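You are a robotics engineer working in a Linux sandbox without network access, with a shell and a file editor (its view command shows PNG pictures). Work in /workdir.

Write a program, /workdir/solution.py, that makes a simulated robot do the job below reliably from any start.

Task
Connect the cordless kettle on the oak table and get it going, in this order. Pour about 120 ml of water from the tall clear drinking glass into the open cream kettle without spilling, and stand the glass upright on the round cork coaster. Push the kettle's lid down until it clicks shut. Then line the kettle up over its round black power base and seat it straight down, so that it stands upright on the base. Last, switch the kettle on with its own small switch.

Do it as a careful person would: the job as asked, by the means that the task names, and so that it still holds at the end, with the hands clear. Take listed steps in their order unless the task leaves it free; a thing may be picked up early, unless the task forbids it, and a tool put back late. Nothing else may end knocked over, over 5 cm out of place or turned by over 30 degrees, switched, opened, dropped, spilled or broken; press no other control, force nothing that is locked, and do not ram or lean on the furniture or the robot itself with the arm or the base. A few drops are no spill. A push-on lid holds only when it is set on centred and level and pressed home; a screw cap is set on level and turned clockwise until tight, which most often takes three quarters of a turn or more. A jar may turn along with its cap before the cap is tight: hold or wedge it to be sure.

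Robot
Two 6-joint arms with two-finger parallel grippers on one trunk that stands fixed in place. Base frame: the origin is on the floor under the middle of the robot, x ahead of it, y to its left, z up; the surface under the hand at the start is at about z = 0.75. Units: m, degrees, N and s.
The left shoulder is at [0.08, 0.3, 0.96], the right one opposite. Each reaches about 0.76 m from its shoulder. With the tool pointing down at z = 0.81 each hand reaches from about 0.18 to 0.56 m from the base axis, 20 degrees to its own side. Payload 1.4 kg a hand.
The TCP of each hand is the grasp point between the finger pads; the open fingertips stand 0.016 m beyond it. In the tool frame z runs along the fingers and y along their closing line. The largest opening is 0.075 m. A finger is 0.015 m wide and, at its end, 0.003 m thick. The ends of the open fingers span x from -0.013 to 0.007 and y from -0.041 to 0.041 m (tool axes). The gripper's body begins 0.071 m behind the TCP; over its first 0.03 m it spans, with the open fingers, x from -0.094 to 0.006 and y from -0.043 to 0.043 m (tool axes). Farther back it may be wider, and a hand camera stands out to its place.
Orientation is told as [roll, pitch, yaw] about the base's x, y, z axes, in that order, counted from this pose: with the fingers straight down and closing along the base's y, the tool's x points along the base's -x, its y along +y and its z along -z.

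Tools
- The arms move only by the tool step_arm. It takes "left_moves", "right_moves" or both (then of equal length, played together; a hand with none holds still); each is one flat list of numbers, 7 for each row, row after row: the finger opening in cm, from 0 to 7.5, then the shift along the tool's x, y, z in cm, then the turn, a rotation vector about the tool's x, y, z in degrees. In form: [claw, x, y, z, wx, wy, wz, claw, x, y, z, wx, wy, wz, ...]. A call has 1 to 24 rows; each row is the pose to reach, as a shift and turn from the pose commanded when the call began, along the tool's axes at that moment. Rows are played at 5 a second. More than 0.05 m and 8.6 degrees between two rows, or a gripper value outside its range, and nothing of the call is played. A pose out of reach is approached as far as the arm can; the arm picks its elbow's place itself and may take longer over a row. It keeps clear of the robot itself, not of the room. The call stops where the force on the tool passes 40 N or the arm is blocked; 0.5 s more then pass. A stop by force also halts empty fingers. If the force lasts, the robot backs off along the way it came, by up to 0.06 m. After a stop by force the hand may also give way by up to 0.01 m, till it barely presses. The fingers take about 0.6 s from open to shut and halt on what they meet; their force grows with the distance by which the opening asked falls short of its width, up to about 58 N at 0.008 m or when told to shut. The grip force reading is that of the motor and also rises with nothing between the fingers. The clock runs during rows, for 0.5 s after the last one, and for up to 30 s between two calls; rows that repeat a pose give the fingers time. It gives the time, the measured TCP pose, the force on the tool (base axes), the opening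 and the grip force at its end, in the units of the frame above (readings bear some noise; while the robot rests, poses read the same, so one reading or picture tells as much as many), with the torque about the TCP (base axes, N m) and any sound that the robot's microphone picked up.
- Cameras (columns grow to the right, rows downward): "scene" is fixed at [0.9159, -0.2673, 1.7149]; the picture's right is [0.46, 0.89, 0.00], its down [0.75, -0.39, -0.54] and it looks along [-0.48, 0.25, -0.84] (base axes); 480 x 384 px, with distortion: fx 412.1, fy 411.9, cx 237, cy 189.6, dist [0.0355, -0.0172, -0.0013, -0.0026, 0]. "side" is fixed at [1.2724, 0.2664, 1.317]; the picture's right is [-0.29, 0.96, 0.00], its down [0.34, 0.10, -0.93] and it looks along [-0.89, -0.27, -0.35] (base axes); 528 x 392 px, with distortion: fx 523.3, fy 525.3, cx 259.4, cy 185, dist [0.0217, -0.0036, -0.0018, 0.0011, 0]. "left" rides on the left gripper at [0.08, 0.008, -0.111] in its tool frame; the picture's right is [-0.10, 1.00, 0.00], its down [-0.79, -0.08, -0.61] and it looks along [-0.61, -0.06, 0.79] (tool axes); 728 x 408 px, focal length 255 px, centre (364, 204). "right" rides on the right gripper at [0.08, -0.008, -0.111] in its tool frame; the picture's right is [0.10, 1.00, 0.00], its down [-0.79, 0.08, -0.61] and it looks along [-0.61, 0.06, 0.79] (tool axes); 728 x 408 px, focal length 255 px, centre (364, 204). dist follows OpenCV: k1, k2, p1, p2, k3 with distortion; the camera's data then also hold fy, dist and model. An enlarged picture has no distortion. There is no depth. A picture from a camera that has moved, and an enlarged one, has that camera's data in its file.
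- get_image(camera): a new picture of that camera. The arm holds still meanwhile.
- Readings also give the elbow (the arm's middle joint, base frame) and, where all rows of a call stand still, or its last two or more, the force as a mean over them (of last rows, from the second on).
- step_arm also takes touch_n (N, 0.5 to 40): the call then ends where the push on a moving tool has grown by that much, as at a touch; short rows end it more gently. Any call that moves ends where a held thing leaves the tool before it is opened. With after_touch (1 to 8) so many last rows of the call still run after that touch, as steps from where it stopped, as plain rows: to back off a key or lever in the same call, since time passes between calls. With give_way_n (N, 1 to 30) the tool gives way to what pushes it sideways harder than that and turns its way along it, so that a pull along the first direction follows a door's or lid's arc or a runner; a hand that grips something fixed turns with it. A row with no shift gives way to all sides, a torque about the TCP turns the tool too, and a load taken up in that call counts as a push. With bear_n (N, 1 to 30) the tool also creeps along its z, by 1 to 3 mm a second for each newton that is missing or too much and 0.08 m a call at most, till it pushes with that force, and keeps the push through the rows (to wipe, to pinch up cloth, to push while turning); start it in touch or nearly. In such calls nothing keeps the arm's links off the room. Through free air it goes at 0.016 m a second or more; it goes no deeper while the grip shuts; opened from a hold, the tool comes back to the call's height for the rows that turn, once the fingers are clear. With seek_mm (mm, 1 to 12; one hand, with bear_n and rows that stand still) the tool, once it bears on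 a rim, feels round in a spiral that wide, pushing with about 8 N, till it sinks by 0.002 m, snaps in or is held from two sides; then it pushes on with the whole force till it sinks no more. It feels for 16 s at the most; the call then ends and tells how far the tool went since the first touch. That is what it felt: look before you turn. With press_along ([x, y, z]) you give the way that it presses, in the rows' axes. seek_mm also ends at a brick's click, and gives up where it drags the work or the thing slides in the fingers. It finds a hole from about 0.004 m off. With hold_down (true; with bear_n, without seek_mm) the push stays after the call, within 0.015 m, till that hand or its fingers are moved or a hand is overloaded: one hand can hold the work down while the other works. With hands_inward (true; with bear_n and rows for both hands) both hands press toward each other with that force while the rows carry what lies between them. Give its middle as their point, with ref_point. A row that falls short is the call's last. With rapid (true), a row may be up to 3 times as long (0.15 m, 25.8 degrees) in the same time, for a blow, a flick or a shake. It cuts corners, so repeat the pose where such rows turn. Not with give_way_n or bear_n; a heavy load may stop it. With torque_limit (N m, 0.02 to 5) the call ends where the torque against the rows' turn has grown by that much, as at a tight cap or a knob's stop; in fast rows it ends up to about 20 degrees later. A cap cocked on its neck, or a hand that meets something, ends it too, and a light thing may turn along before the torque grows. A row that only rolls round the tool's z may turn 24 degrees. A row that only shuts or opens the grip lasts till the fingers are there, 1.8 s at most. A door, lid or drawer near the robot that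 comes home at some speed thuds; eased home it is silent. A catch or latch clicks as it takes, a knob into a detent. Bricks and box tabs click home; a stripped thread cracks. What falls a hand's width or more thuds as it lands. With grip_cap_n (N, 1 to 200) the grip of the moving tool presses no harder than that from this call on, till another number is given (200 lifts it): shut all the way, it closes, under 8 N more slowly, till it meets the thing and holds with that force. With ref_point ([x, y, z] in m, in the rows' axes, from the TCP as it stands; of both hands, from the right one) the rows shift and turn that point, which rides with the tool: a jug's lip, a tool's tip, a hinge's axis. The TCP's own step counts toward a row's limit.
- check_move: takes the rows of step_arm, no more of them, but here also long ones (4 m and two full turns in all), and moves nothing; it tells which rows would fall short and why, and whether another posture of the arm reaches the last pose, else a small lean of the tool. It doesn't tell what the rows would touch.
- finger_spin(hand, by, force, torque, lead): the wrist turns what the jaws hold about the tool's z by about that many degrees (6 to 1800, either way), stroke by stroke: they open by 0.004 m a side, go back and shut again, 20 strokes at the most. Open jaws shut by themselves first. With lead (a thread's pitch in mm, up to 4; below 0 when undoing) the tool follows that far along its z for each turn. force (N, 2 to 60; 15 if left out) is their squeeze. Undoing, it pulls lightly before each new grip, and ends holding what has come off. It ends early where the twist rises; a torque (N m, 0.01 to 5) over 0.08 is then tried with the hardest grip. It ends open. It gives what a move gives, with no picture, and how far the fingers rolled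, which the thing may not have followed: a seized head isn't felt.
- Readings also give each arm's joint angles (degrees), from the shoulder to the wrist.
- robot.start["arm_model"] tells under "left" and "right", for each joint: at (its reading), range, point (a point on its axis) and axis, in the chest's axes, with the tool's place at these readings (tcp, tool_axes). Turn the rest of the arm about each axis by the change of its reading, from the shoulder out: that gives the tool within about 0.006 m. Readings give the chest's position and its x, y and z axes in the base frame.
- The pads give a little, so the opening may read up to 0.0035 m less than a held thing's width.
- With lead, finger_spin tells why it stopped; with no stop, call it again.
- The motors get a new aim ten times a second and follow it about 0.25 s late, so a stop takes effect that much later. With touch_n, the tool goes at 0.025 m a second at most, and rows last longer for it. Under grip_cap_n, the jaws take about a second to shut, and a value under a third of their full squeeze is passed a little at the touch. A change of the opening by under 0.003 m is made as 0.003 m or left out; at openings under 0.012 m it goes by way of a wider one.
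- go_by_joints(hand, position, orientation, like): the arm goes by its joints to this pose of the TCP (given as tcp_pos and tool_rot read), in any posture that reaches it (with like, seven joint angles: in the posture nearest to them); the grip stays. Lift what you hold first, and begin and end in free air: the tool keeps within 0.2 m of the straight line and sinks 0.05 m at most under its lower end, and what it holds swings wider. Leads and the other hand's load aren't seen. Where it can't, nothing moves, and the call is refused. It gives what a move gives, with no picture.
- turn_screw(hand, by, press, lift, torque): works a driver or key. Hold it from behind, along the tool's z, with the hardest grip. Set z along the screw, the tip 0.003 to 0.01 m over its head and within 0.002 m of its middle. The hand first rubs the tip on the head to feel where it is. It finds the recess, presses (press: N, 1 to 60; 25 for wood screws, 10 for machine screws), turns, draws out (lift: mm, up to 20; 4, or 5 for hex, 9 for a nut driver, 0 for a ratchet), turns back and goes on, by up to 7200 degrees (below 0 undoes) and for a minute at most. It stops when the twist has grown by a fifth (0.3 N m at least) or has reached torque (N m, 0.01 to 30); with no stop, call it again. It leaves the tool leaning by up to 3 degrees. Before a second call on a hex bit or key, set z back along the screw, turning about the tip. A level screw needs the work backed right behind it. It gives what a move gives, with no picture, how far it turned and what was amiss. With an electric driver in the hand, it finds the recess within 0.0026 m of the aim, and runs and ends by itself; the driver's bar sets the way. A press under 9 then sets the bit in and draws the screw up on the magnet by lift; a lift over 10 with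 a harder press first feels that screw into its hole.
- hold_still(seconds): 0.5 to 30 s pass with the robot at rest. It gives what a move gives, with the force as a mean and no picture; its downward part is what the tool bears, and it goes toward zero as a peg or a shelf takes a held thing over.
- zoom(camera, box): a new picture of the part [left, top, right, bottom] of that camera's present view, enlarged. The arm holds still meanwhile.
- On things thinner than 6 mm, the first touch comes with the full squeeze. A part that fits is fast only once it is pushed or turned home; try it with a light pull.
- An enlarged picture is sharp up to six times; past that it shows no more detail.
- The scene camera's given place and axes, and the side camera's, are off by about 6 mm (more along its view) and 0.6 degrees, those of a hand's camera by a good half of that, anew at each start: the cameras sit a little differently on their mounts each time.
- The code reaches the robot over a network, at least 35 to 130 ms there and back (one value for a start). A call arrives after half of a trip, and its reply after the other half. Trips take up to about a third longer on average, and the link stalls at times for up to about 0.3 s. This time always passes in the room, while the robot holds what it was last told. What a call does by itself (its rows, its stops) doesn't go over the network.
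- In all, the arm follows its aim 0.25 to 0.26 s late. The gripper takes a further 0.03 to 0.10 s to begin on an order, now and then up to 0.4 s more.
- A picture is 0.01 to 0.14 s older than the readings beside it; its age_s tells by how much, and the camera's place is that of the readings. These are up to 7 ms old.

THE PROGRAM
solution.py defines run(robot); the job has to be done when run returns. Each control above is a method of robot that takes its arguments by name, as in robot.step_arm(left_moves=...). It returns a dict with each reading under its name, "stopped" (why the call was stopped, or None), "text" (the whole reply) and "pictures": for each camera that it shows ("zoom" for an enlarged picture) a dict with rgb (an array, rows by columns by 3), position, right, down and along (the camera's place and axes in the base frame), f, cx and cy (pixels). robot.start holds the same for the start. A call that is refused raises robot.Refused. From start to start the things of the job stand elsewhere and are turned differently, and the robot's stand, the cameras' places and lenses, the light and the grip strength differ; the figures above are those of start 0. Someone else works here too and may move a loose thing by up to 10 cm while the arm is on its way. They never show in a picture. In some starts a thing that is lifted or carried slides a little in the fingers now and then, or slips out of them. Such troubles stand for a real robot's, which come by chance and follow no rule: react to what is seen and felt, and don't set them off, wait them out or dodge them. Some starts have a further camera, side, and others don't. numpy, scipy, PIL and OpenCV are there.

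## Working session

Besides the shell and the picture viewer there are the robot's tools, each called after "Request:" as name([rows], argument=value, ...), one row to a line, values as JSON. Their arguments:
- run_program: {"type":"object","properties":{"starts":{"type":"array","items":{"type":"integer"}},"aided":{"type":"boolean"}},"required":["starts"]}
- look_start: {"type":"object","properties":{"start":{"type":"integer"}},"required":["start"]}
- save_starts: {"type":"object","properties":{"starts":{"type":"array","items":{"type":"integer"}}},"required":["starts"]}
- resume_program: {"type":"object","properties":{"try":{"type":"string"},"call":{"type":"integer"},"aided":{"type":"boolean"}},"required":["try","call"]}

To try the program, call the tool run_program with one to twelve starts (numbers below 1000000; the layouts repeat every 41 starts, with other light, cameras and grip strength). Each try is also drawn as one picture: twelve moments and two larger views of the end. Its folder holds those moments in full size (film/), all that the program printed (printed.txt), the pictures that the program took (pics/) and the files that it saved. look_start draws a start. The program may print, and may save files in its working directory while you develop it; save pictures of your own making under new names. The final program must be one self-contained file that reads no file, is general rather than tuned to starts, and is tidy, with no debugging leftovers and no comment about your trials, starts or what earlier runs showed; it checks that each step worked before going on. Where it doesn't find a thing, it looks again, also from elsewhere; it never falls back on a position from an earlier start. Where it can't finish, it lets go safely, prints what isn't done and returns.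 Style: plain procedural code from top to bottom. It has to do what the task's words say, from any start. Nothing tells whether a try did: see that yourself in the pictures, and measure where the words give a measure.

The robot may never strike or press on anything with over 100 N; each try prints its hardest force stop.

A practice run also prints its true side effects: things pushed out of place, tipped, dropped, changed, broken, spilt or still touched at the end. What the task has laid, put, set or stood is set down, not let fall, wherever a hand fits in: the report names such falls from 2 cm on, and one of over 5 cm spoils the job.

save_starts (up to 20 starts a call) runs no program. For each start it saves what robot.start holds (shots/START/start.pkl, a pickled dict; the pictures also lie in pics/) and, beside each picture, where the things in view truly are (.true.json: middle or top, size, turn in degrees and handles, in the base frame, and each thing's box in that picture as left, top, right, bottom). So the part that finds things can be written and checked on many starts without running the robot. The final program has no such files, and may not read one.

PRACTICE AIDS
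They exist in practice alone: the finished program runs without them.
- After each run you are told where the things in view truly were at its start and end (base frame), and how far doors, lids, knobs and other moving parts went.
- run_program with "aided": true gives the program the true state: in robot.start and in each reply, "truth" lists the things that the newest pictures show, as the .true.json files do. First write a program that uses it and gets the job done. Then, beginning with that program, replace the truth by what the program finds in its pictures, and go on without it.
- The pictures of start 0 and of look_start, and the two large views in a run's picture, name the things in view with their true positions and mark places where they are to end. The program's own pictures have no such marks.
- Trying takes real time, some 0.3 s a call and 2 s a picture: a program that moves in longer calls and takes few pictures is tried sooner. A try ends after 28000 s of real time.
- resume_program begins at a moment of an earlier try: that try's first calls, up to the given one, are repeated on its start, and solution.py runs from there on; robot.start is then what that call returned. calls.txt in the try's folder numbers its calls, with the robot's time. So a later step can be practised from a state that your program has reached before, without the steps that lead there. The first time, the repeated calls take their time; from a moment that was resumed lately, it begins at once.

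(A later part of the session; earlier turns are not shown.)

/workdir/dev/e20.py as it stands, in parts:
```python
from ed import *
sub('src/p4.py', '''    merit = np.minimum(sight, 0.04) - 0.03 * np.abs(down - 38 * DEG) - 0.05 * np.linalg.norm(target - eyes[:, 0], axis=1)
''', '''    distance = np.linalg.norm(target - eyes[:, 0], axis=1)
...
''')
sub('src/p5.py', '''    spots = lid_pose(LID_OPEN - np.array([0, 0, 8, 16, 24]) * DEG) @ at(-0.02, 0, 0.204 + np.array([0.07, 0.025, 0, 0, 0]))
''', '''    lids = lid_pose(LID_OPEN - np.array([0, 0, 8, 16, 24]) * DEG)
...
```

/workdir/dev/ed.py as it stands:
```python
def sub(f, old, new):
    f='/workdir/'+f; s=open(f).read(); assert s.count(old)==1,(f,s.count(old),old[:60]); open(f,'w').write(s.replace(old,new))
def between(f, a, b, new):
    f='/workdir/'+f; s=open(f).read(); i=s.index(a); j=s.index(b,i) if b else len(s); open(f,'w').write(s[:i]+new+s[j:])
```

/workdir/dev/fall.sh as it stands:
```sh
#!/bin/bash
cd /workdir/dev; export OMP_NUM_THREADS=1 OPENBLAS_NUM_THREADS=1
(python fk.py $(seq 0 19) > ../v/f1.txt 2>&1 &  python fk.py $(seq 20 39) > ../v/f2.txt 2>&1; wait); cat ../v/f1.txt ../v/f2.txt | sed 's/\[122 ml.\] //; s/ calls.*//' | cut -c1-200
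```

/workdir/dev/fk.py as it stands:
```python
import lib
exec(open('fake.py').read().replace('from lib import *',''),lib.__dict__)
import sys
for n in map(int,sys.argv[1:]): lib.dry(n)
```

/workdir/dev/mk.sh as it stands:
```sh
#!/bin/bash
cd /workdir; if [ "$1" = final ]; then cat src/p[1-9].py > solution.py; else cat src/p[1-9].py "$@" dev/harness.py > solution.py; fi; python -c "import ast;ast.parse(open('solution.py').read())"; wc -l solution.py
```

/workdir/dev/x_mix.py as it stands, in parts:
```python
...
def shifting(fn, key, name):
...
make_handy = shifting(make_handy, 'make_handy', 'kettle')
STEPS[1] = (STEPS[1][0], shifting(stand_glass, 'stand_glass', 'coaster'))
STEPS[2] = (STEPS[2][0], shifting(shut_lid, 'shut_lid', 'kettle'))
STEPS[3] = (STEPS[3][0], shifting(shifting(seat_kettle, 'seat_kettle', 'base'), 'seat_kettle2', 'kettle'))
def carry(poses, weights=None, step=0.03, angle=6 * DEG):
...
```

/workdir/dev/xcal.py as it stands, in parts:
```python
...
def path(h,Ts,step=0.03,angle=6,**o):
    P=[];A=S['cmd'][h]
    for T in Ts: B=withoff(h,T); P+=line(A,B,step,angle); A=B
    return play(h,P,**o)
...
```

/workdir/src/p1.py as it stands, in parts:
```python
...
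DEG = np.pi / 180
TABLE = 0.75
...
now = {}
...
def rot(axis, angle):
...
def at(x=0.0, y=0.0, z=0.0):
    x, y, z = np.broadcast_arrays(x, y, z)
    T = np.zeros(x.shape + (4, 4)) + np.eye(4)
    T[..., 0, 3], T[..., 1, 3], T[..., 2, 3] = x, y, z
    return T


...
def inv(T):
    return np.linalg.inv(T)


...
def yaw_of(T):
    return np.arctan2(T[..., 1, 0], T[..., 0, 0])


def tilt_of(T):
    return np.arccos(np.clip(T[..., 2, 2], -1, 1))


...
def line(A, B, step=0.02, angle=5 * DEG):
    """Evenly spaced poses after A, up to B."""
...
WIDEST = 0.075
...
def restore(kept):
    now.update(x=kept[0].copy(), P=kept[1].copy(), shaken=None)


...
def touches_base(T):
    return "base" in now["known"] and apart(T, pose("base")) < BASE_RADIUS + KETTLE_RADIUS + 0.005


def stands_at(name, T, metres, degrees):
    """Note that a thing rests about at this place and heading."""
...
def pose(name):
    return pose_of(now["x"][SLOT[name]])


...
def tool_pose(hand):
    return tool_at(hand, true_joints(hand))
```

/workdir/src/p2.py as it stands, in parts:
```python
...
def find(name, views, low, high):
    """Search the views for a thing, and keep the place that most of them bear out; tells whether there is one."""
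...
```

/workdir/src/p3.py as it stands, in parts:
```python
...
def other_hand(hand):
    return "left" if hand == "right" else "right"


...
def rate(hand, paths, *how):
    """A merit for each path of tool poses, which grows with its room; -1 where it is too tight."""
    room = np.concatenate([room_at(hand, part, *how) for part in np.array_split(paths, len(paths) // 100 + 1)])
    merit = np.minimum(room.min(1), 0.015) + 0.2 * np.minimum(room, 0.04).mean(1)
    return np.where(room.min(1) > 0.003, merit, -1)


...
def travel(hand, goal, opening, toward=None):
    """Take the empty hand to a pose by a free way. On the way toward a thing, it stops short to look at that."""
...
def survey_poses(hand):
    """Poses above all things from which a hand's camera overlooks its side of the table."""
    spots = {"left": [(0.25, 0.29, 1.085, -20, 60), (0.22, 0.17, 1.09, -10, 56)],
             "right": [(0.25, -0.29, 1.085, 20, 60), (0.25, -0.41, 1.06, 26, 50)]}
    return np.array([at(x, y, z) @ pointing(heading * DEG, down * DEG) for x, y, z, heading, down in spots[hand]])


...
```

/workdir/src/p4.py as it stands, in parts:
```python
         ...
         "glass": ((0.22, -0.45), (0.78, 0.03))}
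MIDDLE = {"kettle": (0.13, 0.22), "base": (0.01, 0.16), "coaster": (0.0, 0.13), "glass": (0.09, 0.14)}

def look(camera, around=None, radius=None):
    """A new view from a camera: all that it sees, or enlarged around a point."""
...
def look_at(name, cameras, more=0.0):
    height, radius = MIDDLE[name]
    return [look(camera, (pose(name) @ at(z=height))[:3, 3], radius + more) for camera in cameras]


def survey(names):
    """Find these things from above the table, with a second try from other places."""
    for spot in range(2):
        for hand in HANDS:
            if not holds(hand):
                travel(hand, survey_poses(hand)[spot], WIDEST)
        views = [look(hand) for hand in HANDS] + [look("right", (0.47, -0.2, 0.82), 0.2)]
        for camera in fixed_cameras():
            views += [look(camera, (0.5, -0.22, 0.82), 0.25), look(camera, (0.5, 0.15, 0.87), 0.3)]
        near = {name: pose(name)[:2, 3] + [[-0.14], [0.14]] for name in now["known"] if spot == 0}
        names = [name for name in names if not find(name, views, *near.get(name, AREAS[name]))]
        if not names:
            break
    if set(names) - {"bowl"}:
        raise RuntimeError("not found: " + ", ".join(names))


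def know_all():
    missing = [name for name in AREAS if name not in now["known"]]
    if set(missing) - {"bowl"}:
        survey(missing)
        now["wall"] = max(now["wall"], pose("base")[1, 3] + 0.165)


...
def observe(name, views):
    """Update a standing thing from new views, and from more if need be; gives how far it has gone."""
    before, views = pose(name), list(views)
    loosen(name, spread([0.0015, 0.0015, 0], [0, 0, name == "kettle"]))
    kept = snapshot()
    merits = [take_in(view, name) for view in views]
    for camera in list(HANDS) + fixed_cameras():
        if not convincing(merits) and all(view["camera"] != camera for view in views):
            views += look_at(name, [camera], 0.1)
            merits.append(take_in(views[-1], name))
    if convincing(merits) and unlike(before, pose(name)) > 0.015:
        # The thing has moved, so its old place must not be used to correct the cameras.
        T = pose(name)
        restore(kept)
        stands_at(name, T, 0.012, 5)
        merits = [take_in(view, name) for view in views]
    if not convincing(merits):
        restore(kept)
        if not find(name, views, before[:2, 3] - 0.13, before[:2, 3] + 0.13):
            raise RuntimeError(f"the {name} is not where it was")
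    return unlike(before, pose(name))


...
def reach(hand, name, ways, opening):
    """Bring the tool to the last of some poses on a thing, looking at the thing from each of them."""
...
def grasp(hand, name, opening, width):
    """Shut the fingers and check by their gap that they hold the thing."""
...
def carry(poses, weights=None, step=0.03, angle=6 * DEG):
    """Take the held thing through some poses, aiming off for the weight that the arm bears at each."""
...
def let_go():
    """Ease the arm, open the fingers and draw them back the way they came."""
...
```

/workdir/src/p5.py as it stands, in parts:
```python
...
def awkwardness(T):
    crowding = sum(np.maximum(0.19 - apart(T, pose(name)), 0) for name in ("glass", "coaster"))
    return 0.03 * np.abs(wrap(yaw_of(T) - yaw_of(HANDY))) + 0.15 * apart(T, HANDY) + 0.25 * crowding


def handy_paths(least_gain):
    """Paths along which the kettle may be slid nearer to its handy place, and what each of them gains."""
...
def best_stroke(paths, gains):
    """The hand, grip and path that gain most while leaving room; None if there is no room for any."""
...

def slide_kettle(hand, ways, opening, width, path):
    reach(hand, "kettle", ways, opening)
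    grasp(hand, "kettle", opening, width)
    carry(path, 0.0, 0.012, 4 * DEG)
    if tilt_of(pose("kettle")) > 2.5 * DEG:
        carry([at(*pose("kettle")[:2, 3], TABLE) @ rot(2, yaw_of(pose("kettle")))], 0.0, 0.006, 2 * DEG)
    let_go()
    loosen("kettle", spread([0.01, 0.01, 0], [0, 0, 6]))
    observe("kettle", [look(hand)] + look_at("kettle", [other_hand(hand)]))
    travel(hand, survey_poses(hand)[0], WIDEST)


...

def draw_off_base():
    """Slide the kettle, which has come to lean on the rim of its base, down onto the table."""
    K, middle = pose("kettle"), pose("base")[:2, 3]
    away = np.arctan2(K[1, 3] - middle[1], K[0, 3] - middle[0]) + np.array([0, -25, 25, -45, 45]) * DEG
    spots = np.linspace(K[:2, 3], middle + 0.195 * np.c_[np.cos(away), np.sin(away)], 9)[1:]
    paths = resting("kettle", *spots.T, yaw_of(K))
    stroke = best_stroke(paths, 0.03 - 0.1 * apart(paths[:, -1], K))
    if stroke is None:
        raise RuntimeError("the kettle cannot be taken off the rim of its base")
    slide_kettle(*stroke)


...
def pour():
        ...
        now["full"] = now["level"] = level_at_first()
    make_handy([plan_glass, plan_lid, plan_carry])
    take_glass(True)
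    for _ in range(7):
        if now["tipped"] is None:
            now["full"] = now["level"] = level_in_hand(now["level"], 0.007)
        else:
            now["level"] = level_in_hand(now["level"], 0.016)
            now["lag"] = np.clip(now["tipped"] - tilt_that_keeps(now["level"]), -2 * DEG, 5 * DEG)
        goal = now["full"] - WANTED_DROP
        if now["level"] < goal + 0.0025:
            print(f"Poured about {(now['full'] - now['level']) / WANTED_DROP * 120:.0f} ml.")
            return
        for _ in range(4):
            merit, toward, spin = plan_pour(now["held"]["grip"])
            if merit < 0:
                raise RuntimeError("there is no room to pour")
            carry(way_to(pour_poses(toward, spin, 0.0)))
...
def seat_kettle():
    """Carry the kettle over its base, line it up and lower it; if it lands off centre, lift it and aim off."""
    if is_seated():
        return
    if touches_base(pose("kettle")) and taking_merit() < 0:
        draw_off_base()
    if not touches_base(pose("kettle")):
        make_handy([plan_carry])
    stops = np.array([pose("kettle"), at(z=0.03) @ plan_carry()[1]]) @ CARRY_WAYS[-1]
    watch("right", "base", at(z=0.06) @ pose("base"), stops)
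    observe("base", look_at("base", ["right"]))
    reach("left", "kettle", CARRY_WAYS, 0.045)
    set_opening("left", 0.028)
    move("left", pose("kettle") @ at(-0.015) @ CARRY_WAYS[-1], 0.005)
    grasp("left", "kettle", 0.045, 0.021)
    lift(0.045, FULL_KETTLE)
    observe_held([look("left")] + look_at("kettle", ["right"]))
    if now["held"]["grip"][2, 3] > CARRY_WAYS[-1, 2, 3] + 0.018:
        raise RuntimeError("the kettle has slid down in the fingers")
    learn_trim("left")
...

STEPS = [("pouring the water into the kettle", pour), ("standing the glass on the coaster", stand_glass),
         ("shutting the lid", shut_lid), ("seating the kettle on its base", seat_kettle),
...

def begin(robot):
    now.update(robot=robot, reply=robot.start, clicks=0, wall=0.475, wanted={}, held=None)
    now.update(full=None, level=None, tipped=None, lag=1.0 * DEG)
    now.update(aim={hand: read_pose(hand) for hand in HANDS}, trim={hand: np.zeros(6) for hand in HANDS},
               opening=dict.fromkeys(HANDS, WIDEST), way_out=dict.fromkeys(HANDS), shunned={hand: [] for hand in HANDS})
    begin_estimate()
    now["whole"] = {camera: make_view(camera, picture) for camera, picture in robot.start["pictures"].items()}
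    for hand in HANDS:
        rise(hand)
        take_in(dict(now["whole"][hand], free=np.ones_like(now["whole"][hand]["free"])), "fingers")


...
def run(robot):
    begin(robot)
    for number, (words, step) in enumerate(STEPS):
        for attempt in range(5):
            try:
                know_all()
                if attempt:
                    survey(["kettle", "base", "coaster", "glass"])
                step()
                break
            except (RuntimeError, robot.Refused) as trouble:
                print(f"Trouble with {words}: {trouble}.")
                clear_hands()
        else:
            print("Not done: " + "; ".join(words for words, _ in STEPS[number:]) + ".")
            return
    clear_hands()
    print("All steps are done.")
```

```bash
cd /workdir/dev; cat > e21.py <<'EOF'
from ed import *
between('src/p5.py', 'def slide_kettle(', 'def draw_off_base', '''def drag(path):
    carry(path, 0.0, 0.012, 4 * DEG)
    if tilt_of(pose("kettle")) > 2.5 * DEG:
        carry([at(*pose("kettle")[:2, 3], TABLE) @ rot(2, yaw_of(pose("kettle")))], 0.0, 0.006, 2 * DEG)


def see_slid_kettle(hand):
    stands_at("kettle", pose("kettle"), 0.012, 7)
    observe("kettle", [look(hand)] + look_at("kettle", [other_hand(hand)]))


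def slide_kettle(hand, ways, opening, width, path):
    """Slide the kettle along a path. It twists between the pads and trails; a second move makes up for that."""
    reach(hand, "kettle", ways, opening)
    grasp(hand, "kettle", opening, width)
    drag(path)
    see_slid_kettle(hand)
    grip = now["held"]["grip"] = inv(pose("kettle")) @ tool_pose(hand)
    rest, out = line(pose("kettle"), path[-1], 0.004, 2 * DEG)[:, None], grip @ now["way_out"][hand]
    free = (rate(hand, rest @ grip, width, "kettle", grip) > 0) & (rate(hand, rest @ out, opening, "kettle", out) > 0)
    rest = rest[np.logical_and.accumulate(free), 0]
    if len(rest) > 2:
        drag(rest)
    let_go()
    see_slid_kettle(hand)
    travel(hand, survey_poses(hand)[0], WIDEST)


def make_handy(needs):
    """Slide the kettle round on the table until the arms have room for all that is still to come."""
    before = np.inf
    for strokes_left in range(4, -1, -1):
        least, present = min(plan()[0] for plan in needs), awkwardness(pose("kettle"))
        if least > (0.012 if present < before - 0.002 else 0) or strokes_left == 0:
            break
        stroke, before = best_stroke(*handy_paths(0.002 if least < 0.004 else 0.007)), present
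        if stroke is None:
            break
        slide_kettle(*stroke)
    if least < 0:
        raise RuntimeError("the kettle cannot be brought to a handy place")


''')
sub('src/p5.py', '''-2 * DEG, 5 * DEG)
        goal =''', '''-2 * DEG, now["lag"] + 0.7 * DEG)
        goal =''')
sub('src/p5.py', '''    observe("base", look_at("base", ["right"]))
    reach''', '''    if not touches_base(pose("kettle")):
        observe("base", look_at("base", ["right"]))
    reach''')
sub('src/p4.py', '''        restore(kept)
        if not find(name, views, before[:2, 3] - 0.13, before[:2, 3] + 0.13):
            raise''', '''        restore(kept)
        faintly_there = min(merits) > -0.06 and max(merits) > 0
        if not find(name, views, before[:2, 3] - 0.13, before[:2, 3] + 0.13) and not faintly_there:
            raise''')
between('src/p4.py', 'def survey(names):', '    for spot in range(2):', '''def survey(names, needed):
    """Find these things from above the table, with a second try from other places."""
''')
sub('src/p4.py', '''    if set(names) - {"bowl"}:
        raise RuntimeError("not found: " + ", ".join(names))
''', '''    if set(names) & set(needed):
        raise RuntimeError("not found: " + ", ".join(names))
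''')
sub('src/p4.py', '''    if set(missing) - {"bowl"}:
        survey(missing)
''', '''    if set(missing) & set(WORK):
        survey(missing, WORK)
''')
sub('src/p4.py', '''MIDDLE = {''', '''WORK = ["kettle", "base", "coaster", "glass"]
MIDDLE = {''')
sub('src/p5.py', '''                    survey(["kettle", "base", "coaster", "glass"])
''', '''                    survey(WORK, needed)
''')
sub('src/p5.py', '''    for number, (words, step) in enumerate(STEPS):''', '''    for number, (words, step, needed) in enumerate(STEPS):''')
sub('src/p5.py', '''"; ".join(words for words, _ in STEPS[number:])''', '''"; ".join(words for words, _, _ in STEPS[number:])''')
between('src/p5.py', 'STEPS = [', 'def begin(', '''# Each step in words, its function, and the things that must be seen before it is tried again.
STEPS = [("pouring the water into the kettle", pour, ["kettle", "glass"]),
         ("standing the glass on the coaster", stand_glass, ["glass"]),
         ("shutting the lid", shut_lid, ["kettle"]),
         ("seating the kettle on its base", seat_kettle, ["kettle"]),
         ("switching the kettle on", switch_on, ["kettle"])]


''')
s=open('x_mix.py').read()
s=s.replace("STEPS[1] = (STEPS[1][0], shifting(stand_glass, 'stand_glass', 'coaster'))","STEPS[1] = (STEPS[1][0], shifting(stand_glass, 'stand_glass', 'coaster'), STEPS[1][2])")
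s=s.replace("shifting(shut_lid, 'shut_lid', 'kettle'))","shifting(shut_lid, 'shut_lid', 'kettle'), STEPS[2][2])").replace("'seat_kettle2', 'kettle'))","'seat_kettle2', 'kettle'), STEPS[3][2])")
open('x_mix.py','w').write(s)
EOF
python e21.py; cd ..; awk 'length>120{print FILENAME": "FNR": "length}' src/p*.py; cat dev/fake.py
```

```text
"""Planner dry run with ideal kinematics and true places."""
from lib import *
import traceback
class Fake:
    class Refused(Exception): pass
    def __init__(s, n):
        s.start=start(n); s.r={k:v for k,v in s.start.items() if k!='pictures'}; s.t=0; s.calls=0; s.th=things(n); s.level=0.08; s.worst=1
    def put(s,h,T):
        q=solve_arm(h,T); g=HANDS[h]; s.r[h+'_joint angles']=list(np.degrees([-g*q[0],q[1],0,q[2],q[3],g*q[4]+np.pi/2,-g*q[5]]))
        s.r[h+'_tcp_pos']=T[:3,3]; s.r[h+'_tool_rot']=Rotation.from_matrix(T[:3,:3]@FINGERS_DOWN).as_euler('xyz',True)
    def reply(s): s.calls+=1; return dict(s.r,stopped=None,text='')
    def step_arm(s,**kw):
        (k,v),=kw.items(); h=k.split('_')[0]; rows=np.reshape(v,(-1,7)); s.t+=len(rows)*0.2+0.6
        P=at(*(rows[:,1:4]/100).T); P[:,:3,:3]=Rotation.from_rotvec(rows[:,4:]*DEG).as_matrix(); Q=np.concatenate([[np.eye(4)],P]); D=inv(Q[:-1])@Q[1:]
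        if len(rows)>24 or np.linalg.norm(D[:,:3,3],axis=1).max()>0.05 or Rotation.from_matrix(D[:,:3,:3]).magnitude().max()>8.6*DEG: raise s.Refused('rows %d %.3f %.1f'%(len(rows),np.linalg.norm(D[:,:3,3],axis=1).max(),Rotation.from_matrix(D[:,:3,:3]).magnitude().max()/DEG))
        T=now['aim'][h]@P[-1]
        if holds(h) and now['held']['weight']>0: T=links(h,now['wanted'][h])[3]
        s.put(h,T); s.r[h+'_grip_width']=rows[-1,0]/100
        if rows[-1,0]==0: s.r[h+'_grip_width']=s.width
        return s.reply()
    def go_by_joints(s,**kw): return s.reply()
    def hold_still(s,seconds): s.t+=seconds; return s.reply()
def dry(n,change=None,verbose=False):
    R=Fake(n); R.width=0; notes=[]; G=globals(); keep=dict(G)
    def survey(names):
        for k in names:
            if k not in now['known']: stands_at(k,tpose(R.th,k)@(np.eye(4) if k=='kettle' else np.eye(4)),0.002,1)
        if change and not notes: change(); notes.append('')
    def grasp(h,name,o,w): R.width=w; keep['grasp'](h,name,o,w); notes.append('%s:%s%.0f'%(h[0],name[0] if w>0.01 else 'rim',yaw_of(pose(name))/DEG%360))
    def let_go(): nm=now['held']['name']; R.width=0; keep['let_go'](); notes.append('>%.0f'%(yaw_of(pose(nm))/DEG%360))
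    def read_level(*a): return R.level
    def back_off(h,*a): keep['back_off'](h,*a); notes.append('b'+h[0])
    def watch(h,*a):
        keep['watch'](h,*a); e=place(tool_pose(h),CAMERA_SPOT[None])[0]; notes.append('w%s(%.0f %.0f %.0f)'%(h[0],*(100*e))) if verbose else 0
    def lamp_is_lit(): R.lamp=R.__dict__.get('lamp',0)+1; return R.lamp>1
    def way_to(g):
        p=keep['way_to'](g); notes.append('^%.0f'%(1000*(p[:,2,3].max()-TABLE))) if p[:,2,3].max()>max(g[2,3],pose(now['held']['name'])[2,3])+0.01 else 0; return p
    def tip_glass(a,b,t): keep['tip_glass'](a,b,t); R.level=0.031; notes.append('pour %.0f %.0f m%.0f'%(a/DEG,b/DEG,1000*plan_pour(now['held']['grip'])[0]))
    def see_lid():
        R.seen=R.__dict__.get('seen',0)+1
        if R.seen>2: set_lid(0.0); now['clicks']+=1
    def press(h,T,d): move(h,T); return True
    G.update(way_to=way_to,look_at_hold=lambda *a:None,survey=survey,grasp=grasp,let_go=let_go,read_level=read_level,back_off=back_off,watch=watch,lamp_is_lit=lamp_is_lit,look_at=lambda *a:[None],tip_glass=tip_glass,see_lid=see_lid,press_until_click=press,look=lambda *a:None,observe=lambda *a:0,observe_held=lambda *a:None,take_in=lambda *a:0,print=lambda *a:notes.append('['+str(a[0]).replace('Trouble with ','').replace('All steps are done.','OK').replace('Poured about ','')+']'))
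    t0=time.time()
    try: run(R)
    except Exception: traceback.print_exc()
    G.pop('print'); G.update({k:v for k,v in keep.items() if callable(v)})
    out=[]; [out.append(a) for a in notes if not (a.startswith('[') and a in out)]
    print('%2d'%n,' '.join(out),'| %d calls %.0fs cpu %.0f'%(R.calls,R.t,time.time()-t0),flush=True)
```

```bash
cd /workdir/dev; sed -i 's/def survey(names):/def survey(names,needed):/' fake.py; ./fall.sh | grep -vc OK; grep -v OK ../v/f1.txt ../v/f2.txt | head -8 | cut -c1-200; ./mk.sh dev/x_mix.py
```

```text
0
2024 solution.py
```

Request:
run_program(starts=[13,35,15,33,12,16,19,22,32,38], aided=true)

```text
start 13: the program ran to its end; ended at 263 s after 184 calls; force stops 0; side effects: none; picture: runs/032_start13/film.png
truly, at the start (base frame, m): tall glass middle [0.574, -0.153, 0.838], turned -133.0 degrees; kettle middle [0.533, -0.003, 0.848], turned -174.0 degrees; coaster middle [0.662, -0.279, 0.753], turned 93.0 degrees; kettle lid middle [0.511, -0.006, 1.006], turned to 81.8 degrees (shut 0.0, open 82.0); kettle base top [0.549, 0.238, 0.767], turned 142.0 degrees; kettle switch middle [0.499, 0.091, 0.772], turned to 0.0 degrees (shut 0.0, open 14.0); kettle base cord middle [0.473, 0.369, 0.778]; sugar bowl lid middle [0.53, -0.41, 0.826], turned 90.0 degrees; kettle plug middle [0.52, 0.458, 0.89], turned 0.0 degrees; sugar bowl middle [0.53, -0.41, 0.782], turned 90.0 degrees; kettle base middle [0.549, 0.238, 0.761], turned 142.0 degrees; water jug middle [0.55, -0.65, 0.855], turned 120.0 degrees; iron plug middle [0.77, 0.458, 0.89], turned 0.0 degrees; upholstery button middle [0.775, -0.44, 0.758], turned 90.0 degrees
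truly, at the end (base frame, m): tall glass middle [0.662, -0.279, 0.844], turned 171.0 degrees; kettle middle [0.527, 0.215, 0.864], turned -129.0 degrees; coaster middle [0.662, -0.279, 0.753], turned 93.0 degrees; kettle lid middle [0.545, 0.236, 0.965], turned to -0.0 degrees (shut 0.0, open 82.0); kettle base top [0.549, 0.238, 0.767], turned 142.0 degrees; kettle switch middle [0.438, 0.257, 0.779], turned to 14.0 degrees (shut 0.0, open 14.0); kettle plug middle [0.52, 0.458, 0.89], turned 0.0 degrees; kettle base cord middle [0.473, 0.369, 0.778]; sugar bowl lid middle [0.53, -0.41, 0.826], turned 90.0 degrees; sugar bowl middle [0.53, -0.41, 0.782], turned 90.0 degrees; kettle base middle [0.549, 0.238, 0.761], turned 142.0 degrees
truly, parts that move: kettle lid turns from 0 (shut) to 82 (open) degrees: 81.8 at the start, -0 to 81.9 on the way, -0 at the end; kettle switch turns from 0 (shut) to 14 (open) degrees: 0 at the start, 0 to 14 on the way, 14 at the end; iron heat dial turns from 0 (shut) to 270 (open) degrees: 0 at the start, 0 to 0 on the way, 0 at the end
dev False make_handy 0.0
dev shift kettle 88 mm 193 deg
Trouble with pouring the water into the kettle: the kettle has been moved.
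Poured about 118 ml.
All steps are done.
calls 184 sim 263.0 real 718 cpu 49

start 35: the program ran to its end; ended at 397 s after 292 calls; force stops 0; side effects: none; picture: runs/032_start35/film.png
truly, at the start (base frame, m): tall glass middle [0.406, -0.14, 0.838], turned -165.0 degrees; kettle middle [0.527, 0.016, 0.848], turned -171.0 degrees; coaster middle [0.585, -0.234, 0.753], turned 73.0 degrees; kettle lid middle [0.506, 0.013, 1.006], turned to 81.8 degrees (shut 0.0, open 82.0); kettle base top [0.44, 0.246, 0.767], turned 99.0 degrees; kettle switch middle [0.489, 0.108, 0.772], turned to 0.0 degrees (shut 0.0, open 14.0); sugar bowl lid middle [0.43, -0.31, 0.826], turned 90.0 degrees; sugar bowl middle [0.43, -0.31, 0.782], turned 90.0 degrees; kettle base middle [0.44, 0.246, 0.761], turned 99.0 degrees; kettle base cord middle [0.395, 0.45, 0.779]; kettle plug middle [0.42, 0.558, 0.89], turned 0.0 degrees; water jug middle [0.45, -0.55, 0.855], turned 120.0 degrees; upholstery button middle [0.675, -0.34, 0.758], turned 90.0 degrees; upholstery button middle [0.67, -0.45, 0.758], turned 90.0 degrees; upholstery button middle [0.72, -0.4, 0.758], turned 90.0 degrees; iron plug middle [0.67, 0.558, 0.89], turned 0.0 degrees
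truly, at the end (base frame, m): tall glass middle [0.587, -0.24, 0.844], turned 122.0 degrees; kettle middle [0.418, 0.222, 0.864], turned -134.0 degrees; coaster middle [0.585, -0.234, 0.753], turned 73.0 degrees; kettle lid middle [0.438, 0.242, 0.965], turned to -0.0 degrees (shut 0.0, open 82.0); kettle base top [0.44, 0.246, 0.767], turned 99.0 degrees; kettle switch middle [0.333, 0.272, 0.779], turned to 14.0 degrees (shut 0.0, open 14.0); sugar bowl lid middle [0.43, -0.31, 0.826], turned 90.0 degrees; sugar bowl middle [0.43, -0.31, 0.782], turned 90.0 degrees; kettle plug middle [0.42, 0.558, 0.89], turned 0.0 degrees; kettle base cord middle [0.395, 0.45, 0.779]; kettle base middle [0.44, 0.246, 0.761], turned 99.0 degrees; water jug middle [0.45, -0.55, 0.855], turned 120.0 degrees
truly, parts that move: kettle lid turns from 0 (shut) to 82 (open) degrees: 81.8 at the start, -0 to 82 on the way, -0 at the end; kettle switch turns from 0 (shut) to 14 (open) degrees: 0 at the start, 0 to 14 on the way, 14 at the end; dial turns from 0 (shut) to 355 (open) degrees: 0 at the start, 0 to 0 on the way, 0 at the end; iron heat dial turns from 0 (shut) to 270 (open) degrees: 0 at the start, 0 to 0 on the way, 0 at the end
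dev False take_glass 0.0
dev shift glass 71 mm 357 deg
Trouble with pouring the water into the kettle: the glass has been moved.
Poured about 119 ml.
Trouble with seating the kettle on its base: there is no free way for the kettle.
All steps are done.
calls 292 sim 396.7 real 1117 cpu 69

start 15: the program ran to its end; ended at 244 s after 178 calls; force stops 0; side effects: none; picture: runs/032_start15/film.png
truly, at the start (base frame, m): tall glass middle [0.422, -0.278, 0.838], turned 69.0 degrees; kettle middle [0.494, -0.008, 0.848], turned -159.0 degrees; coaster middle [0.611, -0.333, 0.753], turned -83.0 degrees; kettle lid middle [0.474, -0.017, 1.006], turned to 81.8 degrees (shut 0.0, open 82.0); kettle base top [0.458, 0.318, 0.767], turned -162.0 degrees; kettle switch middle [0.437, 0.073, 0.772], turned to 0.0 degrees (shut 0.0, open 14.0); kettle base cord middle [0.382, 0.352, 0.786]; kettle base middle [0.458, 0.318, 0.761], turned -162.0 degrees; kettle plug middle [0.42, 0.458, 0.89], turned 0.0 degrees; sugar bowl lid middle [0.43, -0.41, 0.826], turned 90.0 degrees; sugar bowl middle [0.43, -0.41, 0.782], turned 90.0 degrees; water jug middle [0.45, -0.65, 0.855], turned 120.0 degrees; iron plug middle [0.67, 0.458, 0.89], turned 0.0 degrees; spray bottle middle [0.42, -0.86, 0.885], turned 70.0 degrees; upholstery button middle [0.675, -0.44, 0.758], turned 90.0 degrees; upholstery button middle [0.67, -0.55, 0.758], turned 90.0 degrees
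truly, at the end (base frame, m): tall glass middle [0.611, -0.332, 0.844], turned 76.0 degrees; kettle middle [0.439, 0.292, 0.864], turned -124.0 degrees; coaster middle [0.611, -0.333, 0.753], turned -83.0 degrees; kettle lid middle [0.456, 0.315, 0.965], turned to -0.0 degrees (shut 0.0, open 82.0); kettle base top [0.458, 0.318, 0.767], turned -162.0 degrees; kettle switch middle [0.347, 0.326, 0.779], turned to 13.9 degrees (shut 0.0, open 14.0); kettle plug middle [0.42, 0.458, 0.89], turned 0.0 degrees; kettle base cord middle [0.383, 0.353, 0.784]; sugar bowl lid middle [0.43, -0.41, 0.826], turned 90.0 degrees; sugar bowl middle [0.43, -0.41, 0.782], turned 90.0 degrees; kettle base middle [0.458, 0.318, 0.761], turned -162.0 degrees
truly, parts that move: kettle lid turns from 0 (shut) to 82 (open) degrees: 81.8 at the start, -0 to 82 on the way, -0 at the end; kettle switch turns from 0 (shut) to 14 (open) degrees: 0 at the start, 0 to 13.9 on the way, 13.9 at the end; iron heat dial turns from 0 (shut) to 270 (open) degrees: 0 at the start, 0 to 0 on the way, 0 at the end
dev False shut_lid 0.0
Poured about 117 ml.
dev shift kettle 76 mm 106 deg
All steps are done.
calls 178 sim 243.6 real 533 cpu 38

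start 33: the program ran to its end; ended at 281 s after 221 calls; force stops 0; side effects: none; picture: runs/032_start33/film.png
truly, at the start (base frame, m): tall glass middle [0.388, -0.167, 0.838], turned 58.0 degrees; kettle middle [0.485, 0.006, 0.848], turned -4.0 degrees; coaster middle [0.566, -0.181, 0.753], turned 174.0 degrees; kettle lid middle [0.507, 0.005, 1.006], turned to 81.8 degrees (shut 0.0, open 82.0); kettle base top [0.452, 0.348, 0.767], turned 3.0 degrees; kettle switch middle [0.502, -0.092, 0.772], turned to 0.0 degrees (shut 0.0, open 14.0); sugar bowl lid middle [0.38, -0.36, 0.826], turned 90.0 degrees; sugar bowl middle [0.38, -0.36, 0.782], turned 90.0 degrees; kettle base middle [0.452, 0.348, 0.761], turned 3.0 degrees; kettle plug middle [0.37, 0.508, 0.89], turned 0.0 degrees; kettle base cord middle [0.458, 0.467, 0.779]; upholstery button middle [0.625, -0.39, 0.758], turned 90.0 degrees; iron plug middle [0.62, 0.508, 0.89], turned 0.0 degrees; water jug middle [0.4, -0.6, 0.855], turned 120.0 degrees; upholstery button middle [0.62, -0.5, 0.758], turned 90.0 degrees; upholstery button middle [0.67, -0.45, 0.758], turned 90.0 degrees
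truly, at the end (base frame, m): tall glass middle [0.568, -0.181, 0.844], turned 20.0 degrees; kettle middle [0.435, 0.32, 0.864], turned -119.0 degrees; coaster middle [0.566, -0.181, 0.753], turned 174.0 degrees; kettle lid middle [0.449, 0.344, 0.965], turned to -0.0 degrees (shut 0.0, open 82.0); kettle base top [0.452, 0.348, 0.767], turned 3.0 degrees; kettle switch middle [0.34, 0.346, 0.779], turned to 14.0 degrees (shut 0.0, open 14.0); sugar bowl lid middle [0.38, -0.36, 0.826], turned 90.0 degrees; kettle plug middle [0.37, 0.508, 0.89], turned 0.0 degrees; sugar bowl middle [0.38, -0.36, 0.782], turned 90.0 degrees; kettle base middle [0.452, 0.348, 0.761], turned 3.0 degrees; kettle base cord middle [0.458, 0.467, 0.779]; water jug middle [0.4, -0.6, 0.855], turned 120.0 degrees
truly, parts that move: kettle lid turns from 0 (shut) to 82 (open) degrees: 81.8 at the start, -0 to 82 on the way, -0 at the end; kettle switch turns from 0 (shut) to 14 (open) degrees: 0 at the start, 0 to 14 on the way, 14 at the end; iron heat dial turns from 0 (shut) to 270 (open) degrees: 0 at the start, 0 to 0 on the way, 0 at the end
dev True take_glass 0.0
dev shift glass 61 mm 220 deg
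Trouble with pouring the water into the kettle: the glass has been moved.
Poured about 118 ml.
All steps are done.
calls 221 sim 280.8 real 609 cpu 52

start 12: the program ran to its end; ended at 257 s after 191 calls; force stops 0; side effects: none; picture: runs/032_start12/film.png
truly, at the start (base frame, m): tall glass middle [0.391, -0.31, 0.838], turned -79.0 degrees; kettle middle [0.459, -0.045, 0.848], turned 60.0 degrees; coaster middle [0.554, -0.331, 0.753], turned -178.0 degrees; kettle lid middle [0.469, -0.026, 1.006], turned to 81.8 degrees (shut 0.0, open 82.0); kettle base top [0.538, 0.299, 0.767], turned -146.0 degrees; kettle switch middle [0.554, -0.072, 0.772], turned to 0.0 degrees (shut 0.0, open 14.0); kettle base cord middle [0.442, 0.33, 0.789]; kettle plug middle [0.42, 0.458, 0.89], turned 0.0 degrees; kettle base middle [0.538, 0.299, 0.761], turned -146.0 degrees; water jug middle [0.45, -0.65, 0.855], turned 120.0 degrees; sugar bowl lid middle [0.43, -0.41, 0.826], turned 90.0 degrees; sugar bowl middle [0.43, -0.41, 0.782], turned 90.0 degrees; iron plug middle [0.67, 0.458, 0.89], turned 0.0 degrees; spray bottle middle [0.42, -0.86, 0.885], turned 70.0 degrees; upholstery button middle [0.67, -0.55, 0.758], turned 90.0 degrees; upholstery button middle [0.675, -0.44, 0.758], turned 90.0 degrees
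truly, at the end (base frame, m): tall glass middle [0.554, -0.336, 0.844], turned -62.0 degrees; kettle middle [0.52, 0.272, 0.864], turned -125.0 degrees; coaster middle [0.554, -0.331, 0.753], turned -178.0 degrees; kettle lid middle [0.536, 0.295, 0.965], turned to -0.0 degrees (shut 0.0, open 82.0); kettle base top [0.538, 0.299, 0.767], turned -146.0 degrees; kettle switch middle [0.428, 0.307, 0.779], turned to 13.9 degrees (shut 0.0, open 14.0); kettle plug middle [0.42, 0.458, 0.89], turned 0.0 degrees; sugar bowl lid middle [0.43, -0.41, 0.826], turned 90.0 degrees; kettle base cord middle [0.443, 0.332, 0.786]; sugar bowl middle [0.43, -0.41, 0.782], turned 90.0 degrees; kettle base middle [0.538, 0.299, 0.761], turned -146.0 degrees
truly, parts that move: kettle lid turns from 0 (shut) to 82 (open) degrees: 81.8 at the start, -0 to 81.8 on the way, -0 at the end; kettle switch turns from 0 (shut) to 14 (open) degrees: 0 at the start, 0 to 13.9 on the way, 13.9 at the end; iron heat dial turns from 0 (shut) to 270 (open) degrees: 0 at the start, 0 to 0 on the way, 0 at the end
dev False take_glass 0.0
dev shift glass 61 mm 173 deg
Trouble with pouring the water into the kettle: the glass has been moved.
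Poured about 118 ml.
All steps are done.
calls 191 sim 256.7 real 689 cpu 50

start 16: the program ran to its end; ended at 343 s after 260 calls; force stops 0; side effects: none; picture: runs/032_start16/film.png
truly, at the start (base frame, m): tall glass middle [0.333, -0.128, 0.838], turned -140.0 degrees; kettle middle [0.468, 0.035, 0.848], turned -4.0 degrees; coaster middle [0.476, -0.135, 0.753], turned -103.0 degrees; kettle lid middle [0.49, 0.034, 1.006], turned to 81.8 degrees (shut 0.0, open 82.0); kettle base top [0.443, 0.325, 0.767], turned 13.0 degrees; kettle switch middle [0.485, -0.063, 0.772], turned to 0.0 degrees (shut 0.0, open 14.0); sugar bowl lid middle [0.33, -0.31, 0.826], turned 90.0 degrees; sugar bowl middle [0.33, -0.31, 0.782], turned 90.0 degrees; kettle base middle [0.443, 0.325, 0.761], turned 13.0 degrees; kettle base cord middle [0.423, 0.473, 0.793]; upholstery button middle [0.575, -0.34, 0.758], turned 90.0 degrees; kettle plug middle [0.32, 0.558, 0.89], turned 0.0 degrees; upholstery button middle [0.57, -0.45, 0.758], turned 90.0 degrees; water jug middle [0.35, -0.55, 0.855], turned 120.0 degrees; upholstery button middle [0.62, -0.4, 0.758], turned 90.0 degrees; iron plug middle [0.57, 0.558, 0.89], turned 0.0 degrees
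truly, at the end (base frame, m): tall glass middle [0.474, -0.138, 0.844], turned -161.0 degrees; kettle middle [0.425, 0.297, 0.864], turned -120.0 degrees; coaster middle [0.476, -0.135, 0.753], turned -103.0 degrees; kettle lid middle [0.439, 0.321, 0.965], turned to -0.0 degrees (shut 0.0, open 82.0); kettle base top [0.443, 0.326, 0.767], turned 13.0 degrees; kettle switch middle [0.331, 0.324, 0.779], turned to 14.0 degrees (shut 0.0, open 14.0); sugar bowl lid middle [0.33, -0.31, 0.826], turned 90.0 degrees; sugar bowl middle [0.33, -0.31, 0.782], turned 90.0 degrees; kettle plug middle [0.32, 0.558, 0.89], turned 0.0 degrees; kettle base middle [0.443, 0.326, 0.761], turned 13.0 degrees; kettle base cord middle [0.423, 0.474, 0.793]; water jug middle [0.35, -0.55, 0.855], turned 120.0 degrees
truly, parts that move: kettle lid turns from 0 (shut) to 82 (open) degrees: 81.8 at the start, -0 to 81.9 on the way, -0 at the end; kettle switch turns from 0 (shut) to 14 (open) degrees: 0 at the start, 0 to 14 on the way, 14 at the end; dial turns from 0 (shut) to 355 (open) degrees: 0 at the start, 0 to 0 on the way, 0 at the end; iron heat dial turns from 0 (shut) to 270 (open) degrees: 0 at the start, 0 to 0 on the way, 0 at the end
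dev False take_glass 0.08
dev shift glass 42 mm 53 deg
Trouble with pouring the water into the kettle: the glass has been moved.
Poured about 116 ml.
Trouble with seating the kettle on its base: dev drop.
All steps are done.
calls 260 sim 342.9 real 807 cpu 62

start 19: the program ran to its end; ended at 354 s after 254 calls; force stops 0; side effects: none; picture: runs/032_start19/film.png
truly, at the start (base frame, m): tall glass middle [0.328, -0.257, 0.838], turned 20.0 degrees; kettle middle [0.495, -0.008, 0.848], turned 35.0 degrees; coaster middle [0.533, -0.216, 0.753], turned -84.0 degrees; kettle lid middle [0.512, 0.005, 1.006], turned to 81.8 degrees (shut 0.0, open 82.0); kettle base top [0.398, 0.327, 0.767], turned -166.0 degrees; kettle switch middle [0.569, -0.074, 0.772], turned to 0.0 degrees (shut 0.0, open 14.0); sugar bowl lid middle [0.38, -0.36, 0.826], turned 90.0 degrees; sugar bowl middle [0.38, -0.36, 0.782], turned 90.0 degrees; kettle base middle [0.398, 0.327, 0.761], turned -166.0 degrees; kettle base cord middle [0.333, 0.385, 0.791]; kettle plug middle [0.37, 0.508, 0.89], turned 0.0 degrees; upholstery button middle [0.625, -0.39, 0.758], turned 90.0 degrees; iron plug middle [0.62, 0.508, 0.89], turned 0.0 degrees; water jug middle [0.4, -0.6, 0.855], turned 120.0 degrees; upholstery button middle [0.62, -0.5, 0.758], turned 90.0 degrees; upholstery button middle [0.67, -0.45, 0.758], turned 90.0 degrees
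truly, at the end (base frame, m): tall glass middle [0.535, -0.216, 0.844], turned -9.0 degrees; kettle middle [0.382, 0.297, 0.864], turned -119.0 degrees; coaster middle [0.533, -0.216, 0.753], turned -84.0 degrees; kettle lid middle [0.396, 0.321, 0.965], turned to -0.0 degrees (shut 0.0, open 82.0); kettle base top [0.398, 0.327, 0.767], turned -166.0 degrees; kettle switch middle [0.287, 0.323, 0.779], turned to 14.0 degrees (shut 0.0, open 14.0); kettle plug middle [0.37, 0.508, 0.89], turned 0.0 degrees; sugar bowl lid middle [0.38, -0.36, 0.826], turned 90.0 degrees; kettle base cord middle [0.333, 0.385, 0.791]; sugar bowl middle [0.38, -0.36, 0.782], turned 90.0 degrees; kettle base middle [0.398, 0.327, 0.761], turned -166.0 degrees; water jug middle [0.4, -0.6, 0.855], turned 120.0 degrees
truly, parts that move: kettle lid turns from 0 (shut) to 82 (open) degrees: 81.8 at the start, -0 to 82 on the way, -0 at the end; kettle switch turns from 0 (shut) to 14 (open) degrees: 0 at the start, 0 to 14 on the way, 14 at the end; iron heat dial turns from 0 (shut) to 270 (open) degrees: 0 at the start, 0 to 0 on the way, 0 at the end
dev False stand_glass 0.15
Poured about 116 ml.
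dev shift coaster 83 mm 14 deg
Trouble with seating the kettle on its base: the left arm stopped: stopped in row 7 (left hand): the held thing left the tool; the commanded pose is now the measured one.
Trouble with seating the kettle on its base: the kettle has slid down in the fingers.
All steps are done.
calls 254 sim 354.2 real 855 cpu 57

start 22: the program ran to its end; ended at 286 s after 219 calls; force stops 0; side effects: none; picture: runs/032_start22/film.png
truly, at the start (base frame, m): tall glass middle [0.371, -0.224, 0.838], turned -23.0 degrees; kettle middle [0.479, -0.011, 0.848], turned 81.0 degrees; coaster middle [0.506, -0.332, 0.753], turned 87.0 degrees; kettle lid middle [0.482, 0.011, 1.006], turned to 81.8 degrees (shut 0.0, open 82.0); kettle base top [0.424, 0.23, 0.767], turned -7.0 degrees; kettle switch middle [0.578, -0.002, 0.772], turned to 0.0 degrees (shut 0.0, open 14.0); kettle base cord middle [0.444, 0.383, 0.798]; sugar bowl lid middle [0.38, -0.36, 0.826], turned 90.0 degrees; kettle base middle [0.424, 0.23, 0.761], turned -7.0 degrees; sugar bowl middle [0.38, -0.36, 0.782], turned 90.0 degrees; upholstery button middle [0.625, -0.39, 0.758], turned 90.0 degrees; kettle plug middle [0.37, 0.508, 0.89], turned 0.0 degrees; upholstery button middle [0.67, -0.45, 0.758], turned 90.0 degrees; upholstery button middle [0.62, -0.5, 0.758], turned 90.0 degrees; iron plug middle [0.62, 0.508, 0.89], turned 0.0 degrees; armrest cover middle [0.77, -0.166, 0.765], its own corners [[0.894, -0.323, 0.765], [0.893, -0.029, 0.765], [0.666, -0.019, 0.769], [0.666, -0.311, 0.766]], 100% lying open
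truly, at the end (base frame, m): tall glass middle [0.507, -0.329, 0.844], turned -99.0 degrees; kettle middle [0.405, 0.21, 0.864], turned -139.0 degrees; coaster middle [0.506, -0.332, 0.753], turned 87.0 degrees; kettle lid middle [0.427, 0.227, 0.965], turned to -0.0 degrees (shut 0.0, open 82.0); kettle base top [0.424, 0.23, 0.767], turned -7.0 degrees; kettle switch middle [0.326, 0.267, 0.779], turned to 14.0 degrees (shut 0.0, open 14.0); sugar bowl lid middle [0.38, -0.36, 0.826], turned 90.0 degrees; kettle plug middle [0.37, 0.508, 0.89], turned 0.0 degrees; sugar bowl middle [0.38, -0.36, 0.782], turned 90.0 degrees; kettle base cord middle [0.445, 0.384, 0.797]; kettle base middle [0.424, 0.23, 0.761], turned -7.0 degrees; water jug middle [0.4, -0.6, 0.855], turned 120.0 degrees
truly, parts that move: kettle lid turns from 0 (shut) to 82 (open) degrees: 81.8 at the start, -0 to 81.8 on the way, -0 at the end; kettle switch turns from 0 (shut) to 14 (open) degrees: 0 at the start, 0 to 14 on the way, 14 at the end; iron heat dial turns from 0 (shut) to 270 (open) degrees: 0 at the start, 0 to 0 on the way, 0 at the end
dev False seat_kettle 0.1
Poured about 115 ml.
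dev shift base 61 mm 53 deg
Trouble with seating the kettle on its base: dev drop.
All steps are done.
calls 219 sim 286.0 real 696 cpu 44

start 32: the program ran to its end; ended at 299 s after 219 calls; force stops 0; side effects: none; picture: runs/032_start32/film.png
truly, at the start (base frame, m): tall glass middle [0.464, -0.302, 0.838], turned 75.0 degrees; kettle middle [0.433, -0.109, 0.848], turned 5.0 degrees; coaster middle [0.598, -0.345, 0.753], turned 21.0 degrees; kettle lid middle [0.455, -0.107, 1.006], turned to 81.8 degrees (shut 0.0, open 82.0); kettle base top [0.516, 0.254, 0.767], turned 162.0 degrees; kettle switch middle [0.466, -0.203, 0.772], turned to 0.0 degrees (shut 0.0, open 14.0); kettle base cord middle [0.403, 0.354, 0.779]; kettle plug middle [0.42, 0.458, 0.89], turned 0.0 degrees; kettle base middle [0.516, 0.254, 0.761], turned 162.0 degrees; water jug middle [0.45, -0.65, 0.855], turned 120.0 degrees; sugar bowl lid middle [0.43, -0.41, 0.826], turned 90.0 degrees; sugar bowl middle [0.43, -0.41, 0.782], turned 90.0 degrees; iron plug middle [0.67, 0.458, 0.89], turned 0.0 degrees; spray bottle middle [0.42, -0.86, 0.885], turned 70.0 degrees; spray bottle trigger middle [0.407, -0.894, 0.975], turned to -0.0 degrees (shut 0.0, open 20.0); dial middle [0.6, -0.73, 0.798], turned to 0.0 degrees (shut 0.0, open 355.0)
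truly, at the end (base frame, m): tall glass middle [0.598, -0.345, 0.844], turned 73.0 degrees; kettle middle [0.496, 0.232, 0.864], turned -130.0 degrees; coaster middle [0.598, -0.345, 0.753], turned 21.0 degrees; kettle lid middle [0.514, 0.253, 0.965], turned to -0.0 degrees (shut 0.0, open 82.0); kettle base top [0.516, 0.254, 0.767], turned 162.0 degrees; kettle switch middle [0.408, 0.275, 0.779], turned to 14.0 degrees (shut 0.0, open 14.0); kettle plug middle [0.42, 0.458, 0.89], turned 0.0 degrees; sugar bowl lid middle [0.43, -0.41, 0.826], turned 90.0 degrees; kettle base cord middle [0.403, 0.354, 0.779]; sugar bowl middle [0.43, -0.41, 0.782], turned 90.0 degrees; kettle base middle [0.516, 0.254, 0.761], turned 162.0 degrees
truly, parts that move: kettle lid turns from 0 (shut) to 82 (open) degrees: 81.8 at the start, -0 to 82 on the way, -0 at the end; kettle switch turns from 0 (shut) to 14 (open) degrees: 0 at the start, 0 to 14 on the way, 14 at the end; spray bottle trigger turns from 0 (shut) to 20 (open) degrees: -0 at the start, -0 to -0 on the way, -0 at the end; dial turns from 0 (shut) to 355 (open) degrees: 0 at the start, 0 to 0 on the way, 0 at the end; iron heat dial turns from 0 (shut) to 270 (open) degrees: 0 at the start, 0 to 0 on the way, 0 at the end
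dev True take_glass 0.0
dev shift glass 64 mm 204 deg
Trouble with pouring the water into the kettle: the glass has been moved.
Poured about 122 ml.
All steps are done.
calls 219 sim 299.3 real 764 cpu 54

start 38: the program ran to its end; ended at 334 s after 260 calls; force stops 0; side effects: none; picture: runs/032_start38/film.png
truly, at the start (base frame, m): tall glass middle [0.39, -0.12, 0.838], turned -10.0 degrees; kettle middle [0.567, 0.051, 0.848], turned -90.0 degrees; coaster middle [0.596, -0.152, 0.753], turned -170.0 degrees; kettle lid middle [0.568, 0.029, 1.006], turned to 81.8 degrees (shut 0.0, open 82.0); kettle base top [0.431, 0.411, 0.767], turned -33.0 degrees; kettle switch middle [0.471, 0.026, 0.772], turned to 0.0 degrees (shut 0.0, open 14.0); sugar bowl lid middle [0.43, -0.31, 0.826], turned 90.0 degrees; sugar bowl middle [0.43, -0.31, 0.782], turned 90.0 degrees; kettle base middle [0.431, 0.411, 0.761], turned -33.0 degrees; kettle base cord middle [0.487, 0.49, 0.779]; kettle plug middle [0.42, 0.558, 0.89], turned 0.0 degrees; water jug middle [0.45, -0.55, 0.855], turned 120.0 degrees; upholstery button middle [0.675, -0.34, 0.758], turned 90.0 degrees; upholstery button middle [0.67, -0.45, 0.758], turned 90.0 degrees; upholstery button middle [0.72, -0.4, 0.758], turned 90.0 degrees; iron plug middle [0.67, 0.558, 0.89], turned 0.0 degrees
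truly, at the end (base frame, m): tall glass middle [0.6, -0.155, 0.844], turned -59.0 degrees; kettle middle [0.417, 0.383, 0.864], turned -109.0 degrees; coaster middle [0.596, -0.152, 0.753], turned -170.0 degrees; kettle lid middle [0.427, 0.409, 0.965], turned to -0.0 degrees (shut 0.0, open 82.0); kettle base top [0.431, 0.411, 0.767], turned -33.0 degrees; kettle switch middle [0.32, 0.392, 0.779], turned to 14.0 degrees (shut 0.0, open 14.0); sugar bowl lid middle [0.43, -0.31, 0.826], turned 90.0 degrees; sugar bowl middle [0.43, -0.31, 0.782], turned 90.0 degrees; kettle plug middle [0.42, 0.558, 0.89], turned 0.0 degrees; kettle base middle [0.431, 0.411, 0.761], turned -33.0 degrees; water jug middle [0.45, -0.55, 0.855], turned 120.0 degrees; kettle base cord middle [0.487, 0.491, 0.778]
truly, parts that move: kettle lid turns from 0 (shut) to 82 (open) degrees: 81.8 at the start, -0 to 82 on the way, -0 at the end; kettle switch turns from 0 (shut) to 14 (open) degrees: 0 at the start, 0 to 14 on the way, 14 at the end; dial turns from 0 (shut) to 355 (open) degrees: 0 at the start, 0 to 0 on the way, 0 at the end; iron heat dial turns from 0 (shut) to 270 (open) degrees: 0 at the start, 0 to 0 on the way, 0 at the end
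dev True shut_lid 0.125
Poured about 121 ml.
dev shift kettle 82 mm 47 deg
Trouble with seating the kettle on its base: dev drop.
All steps are done.
calls 260 sim 333.6 real 848 cpu 59
```

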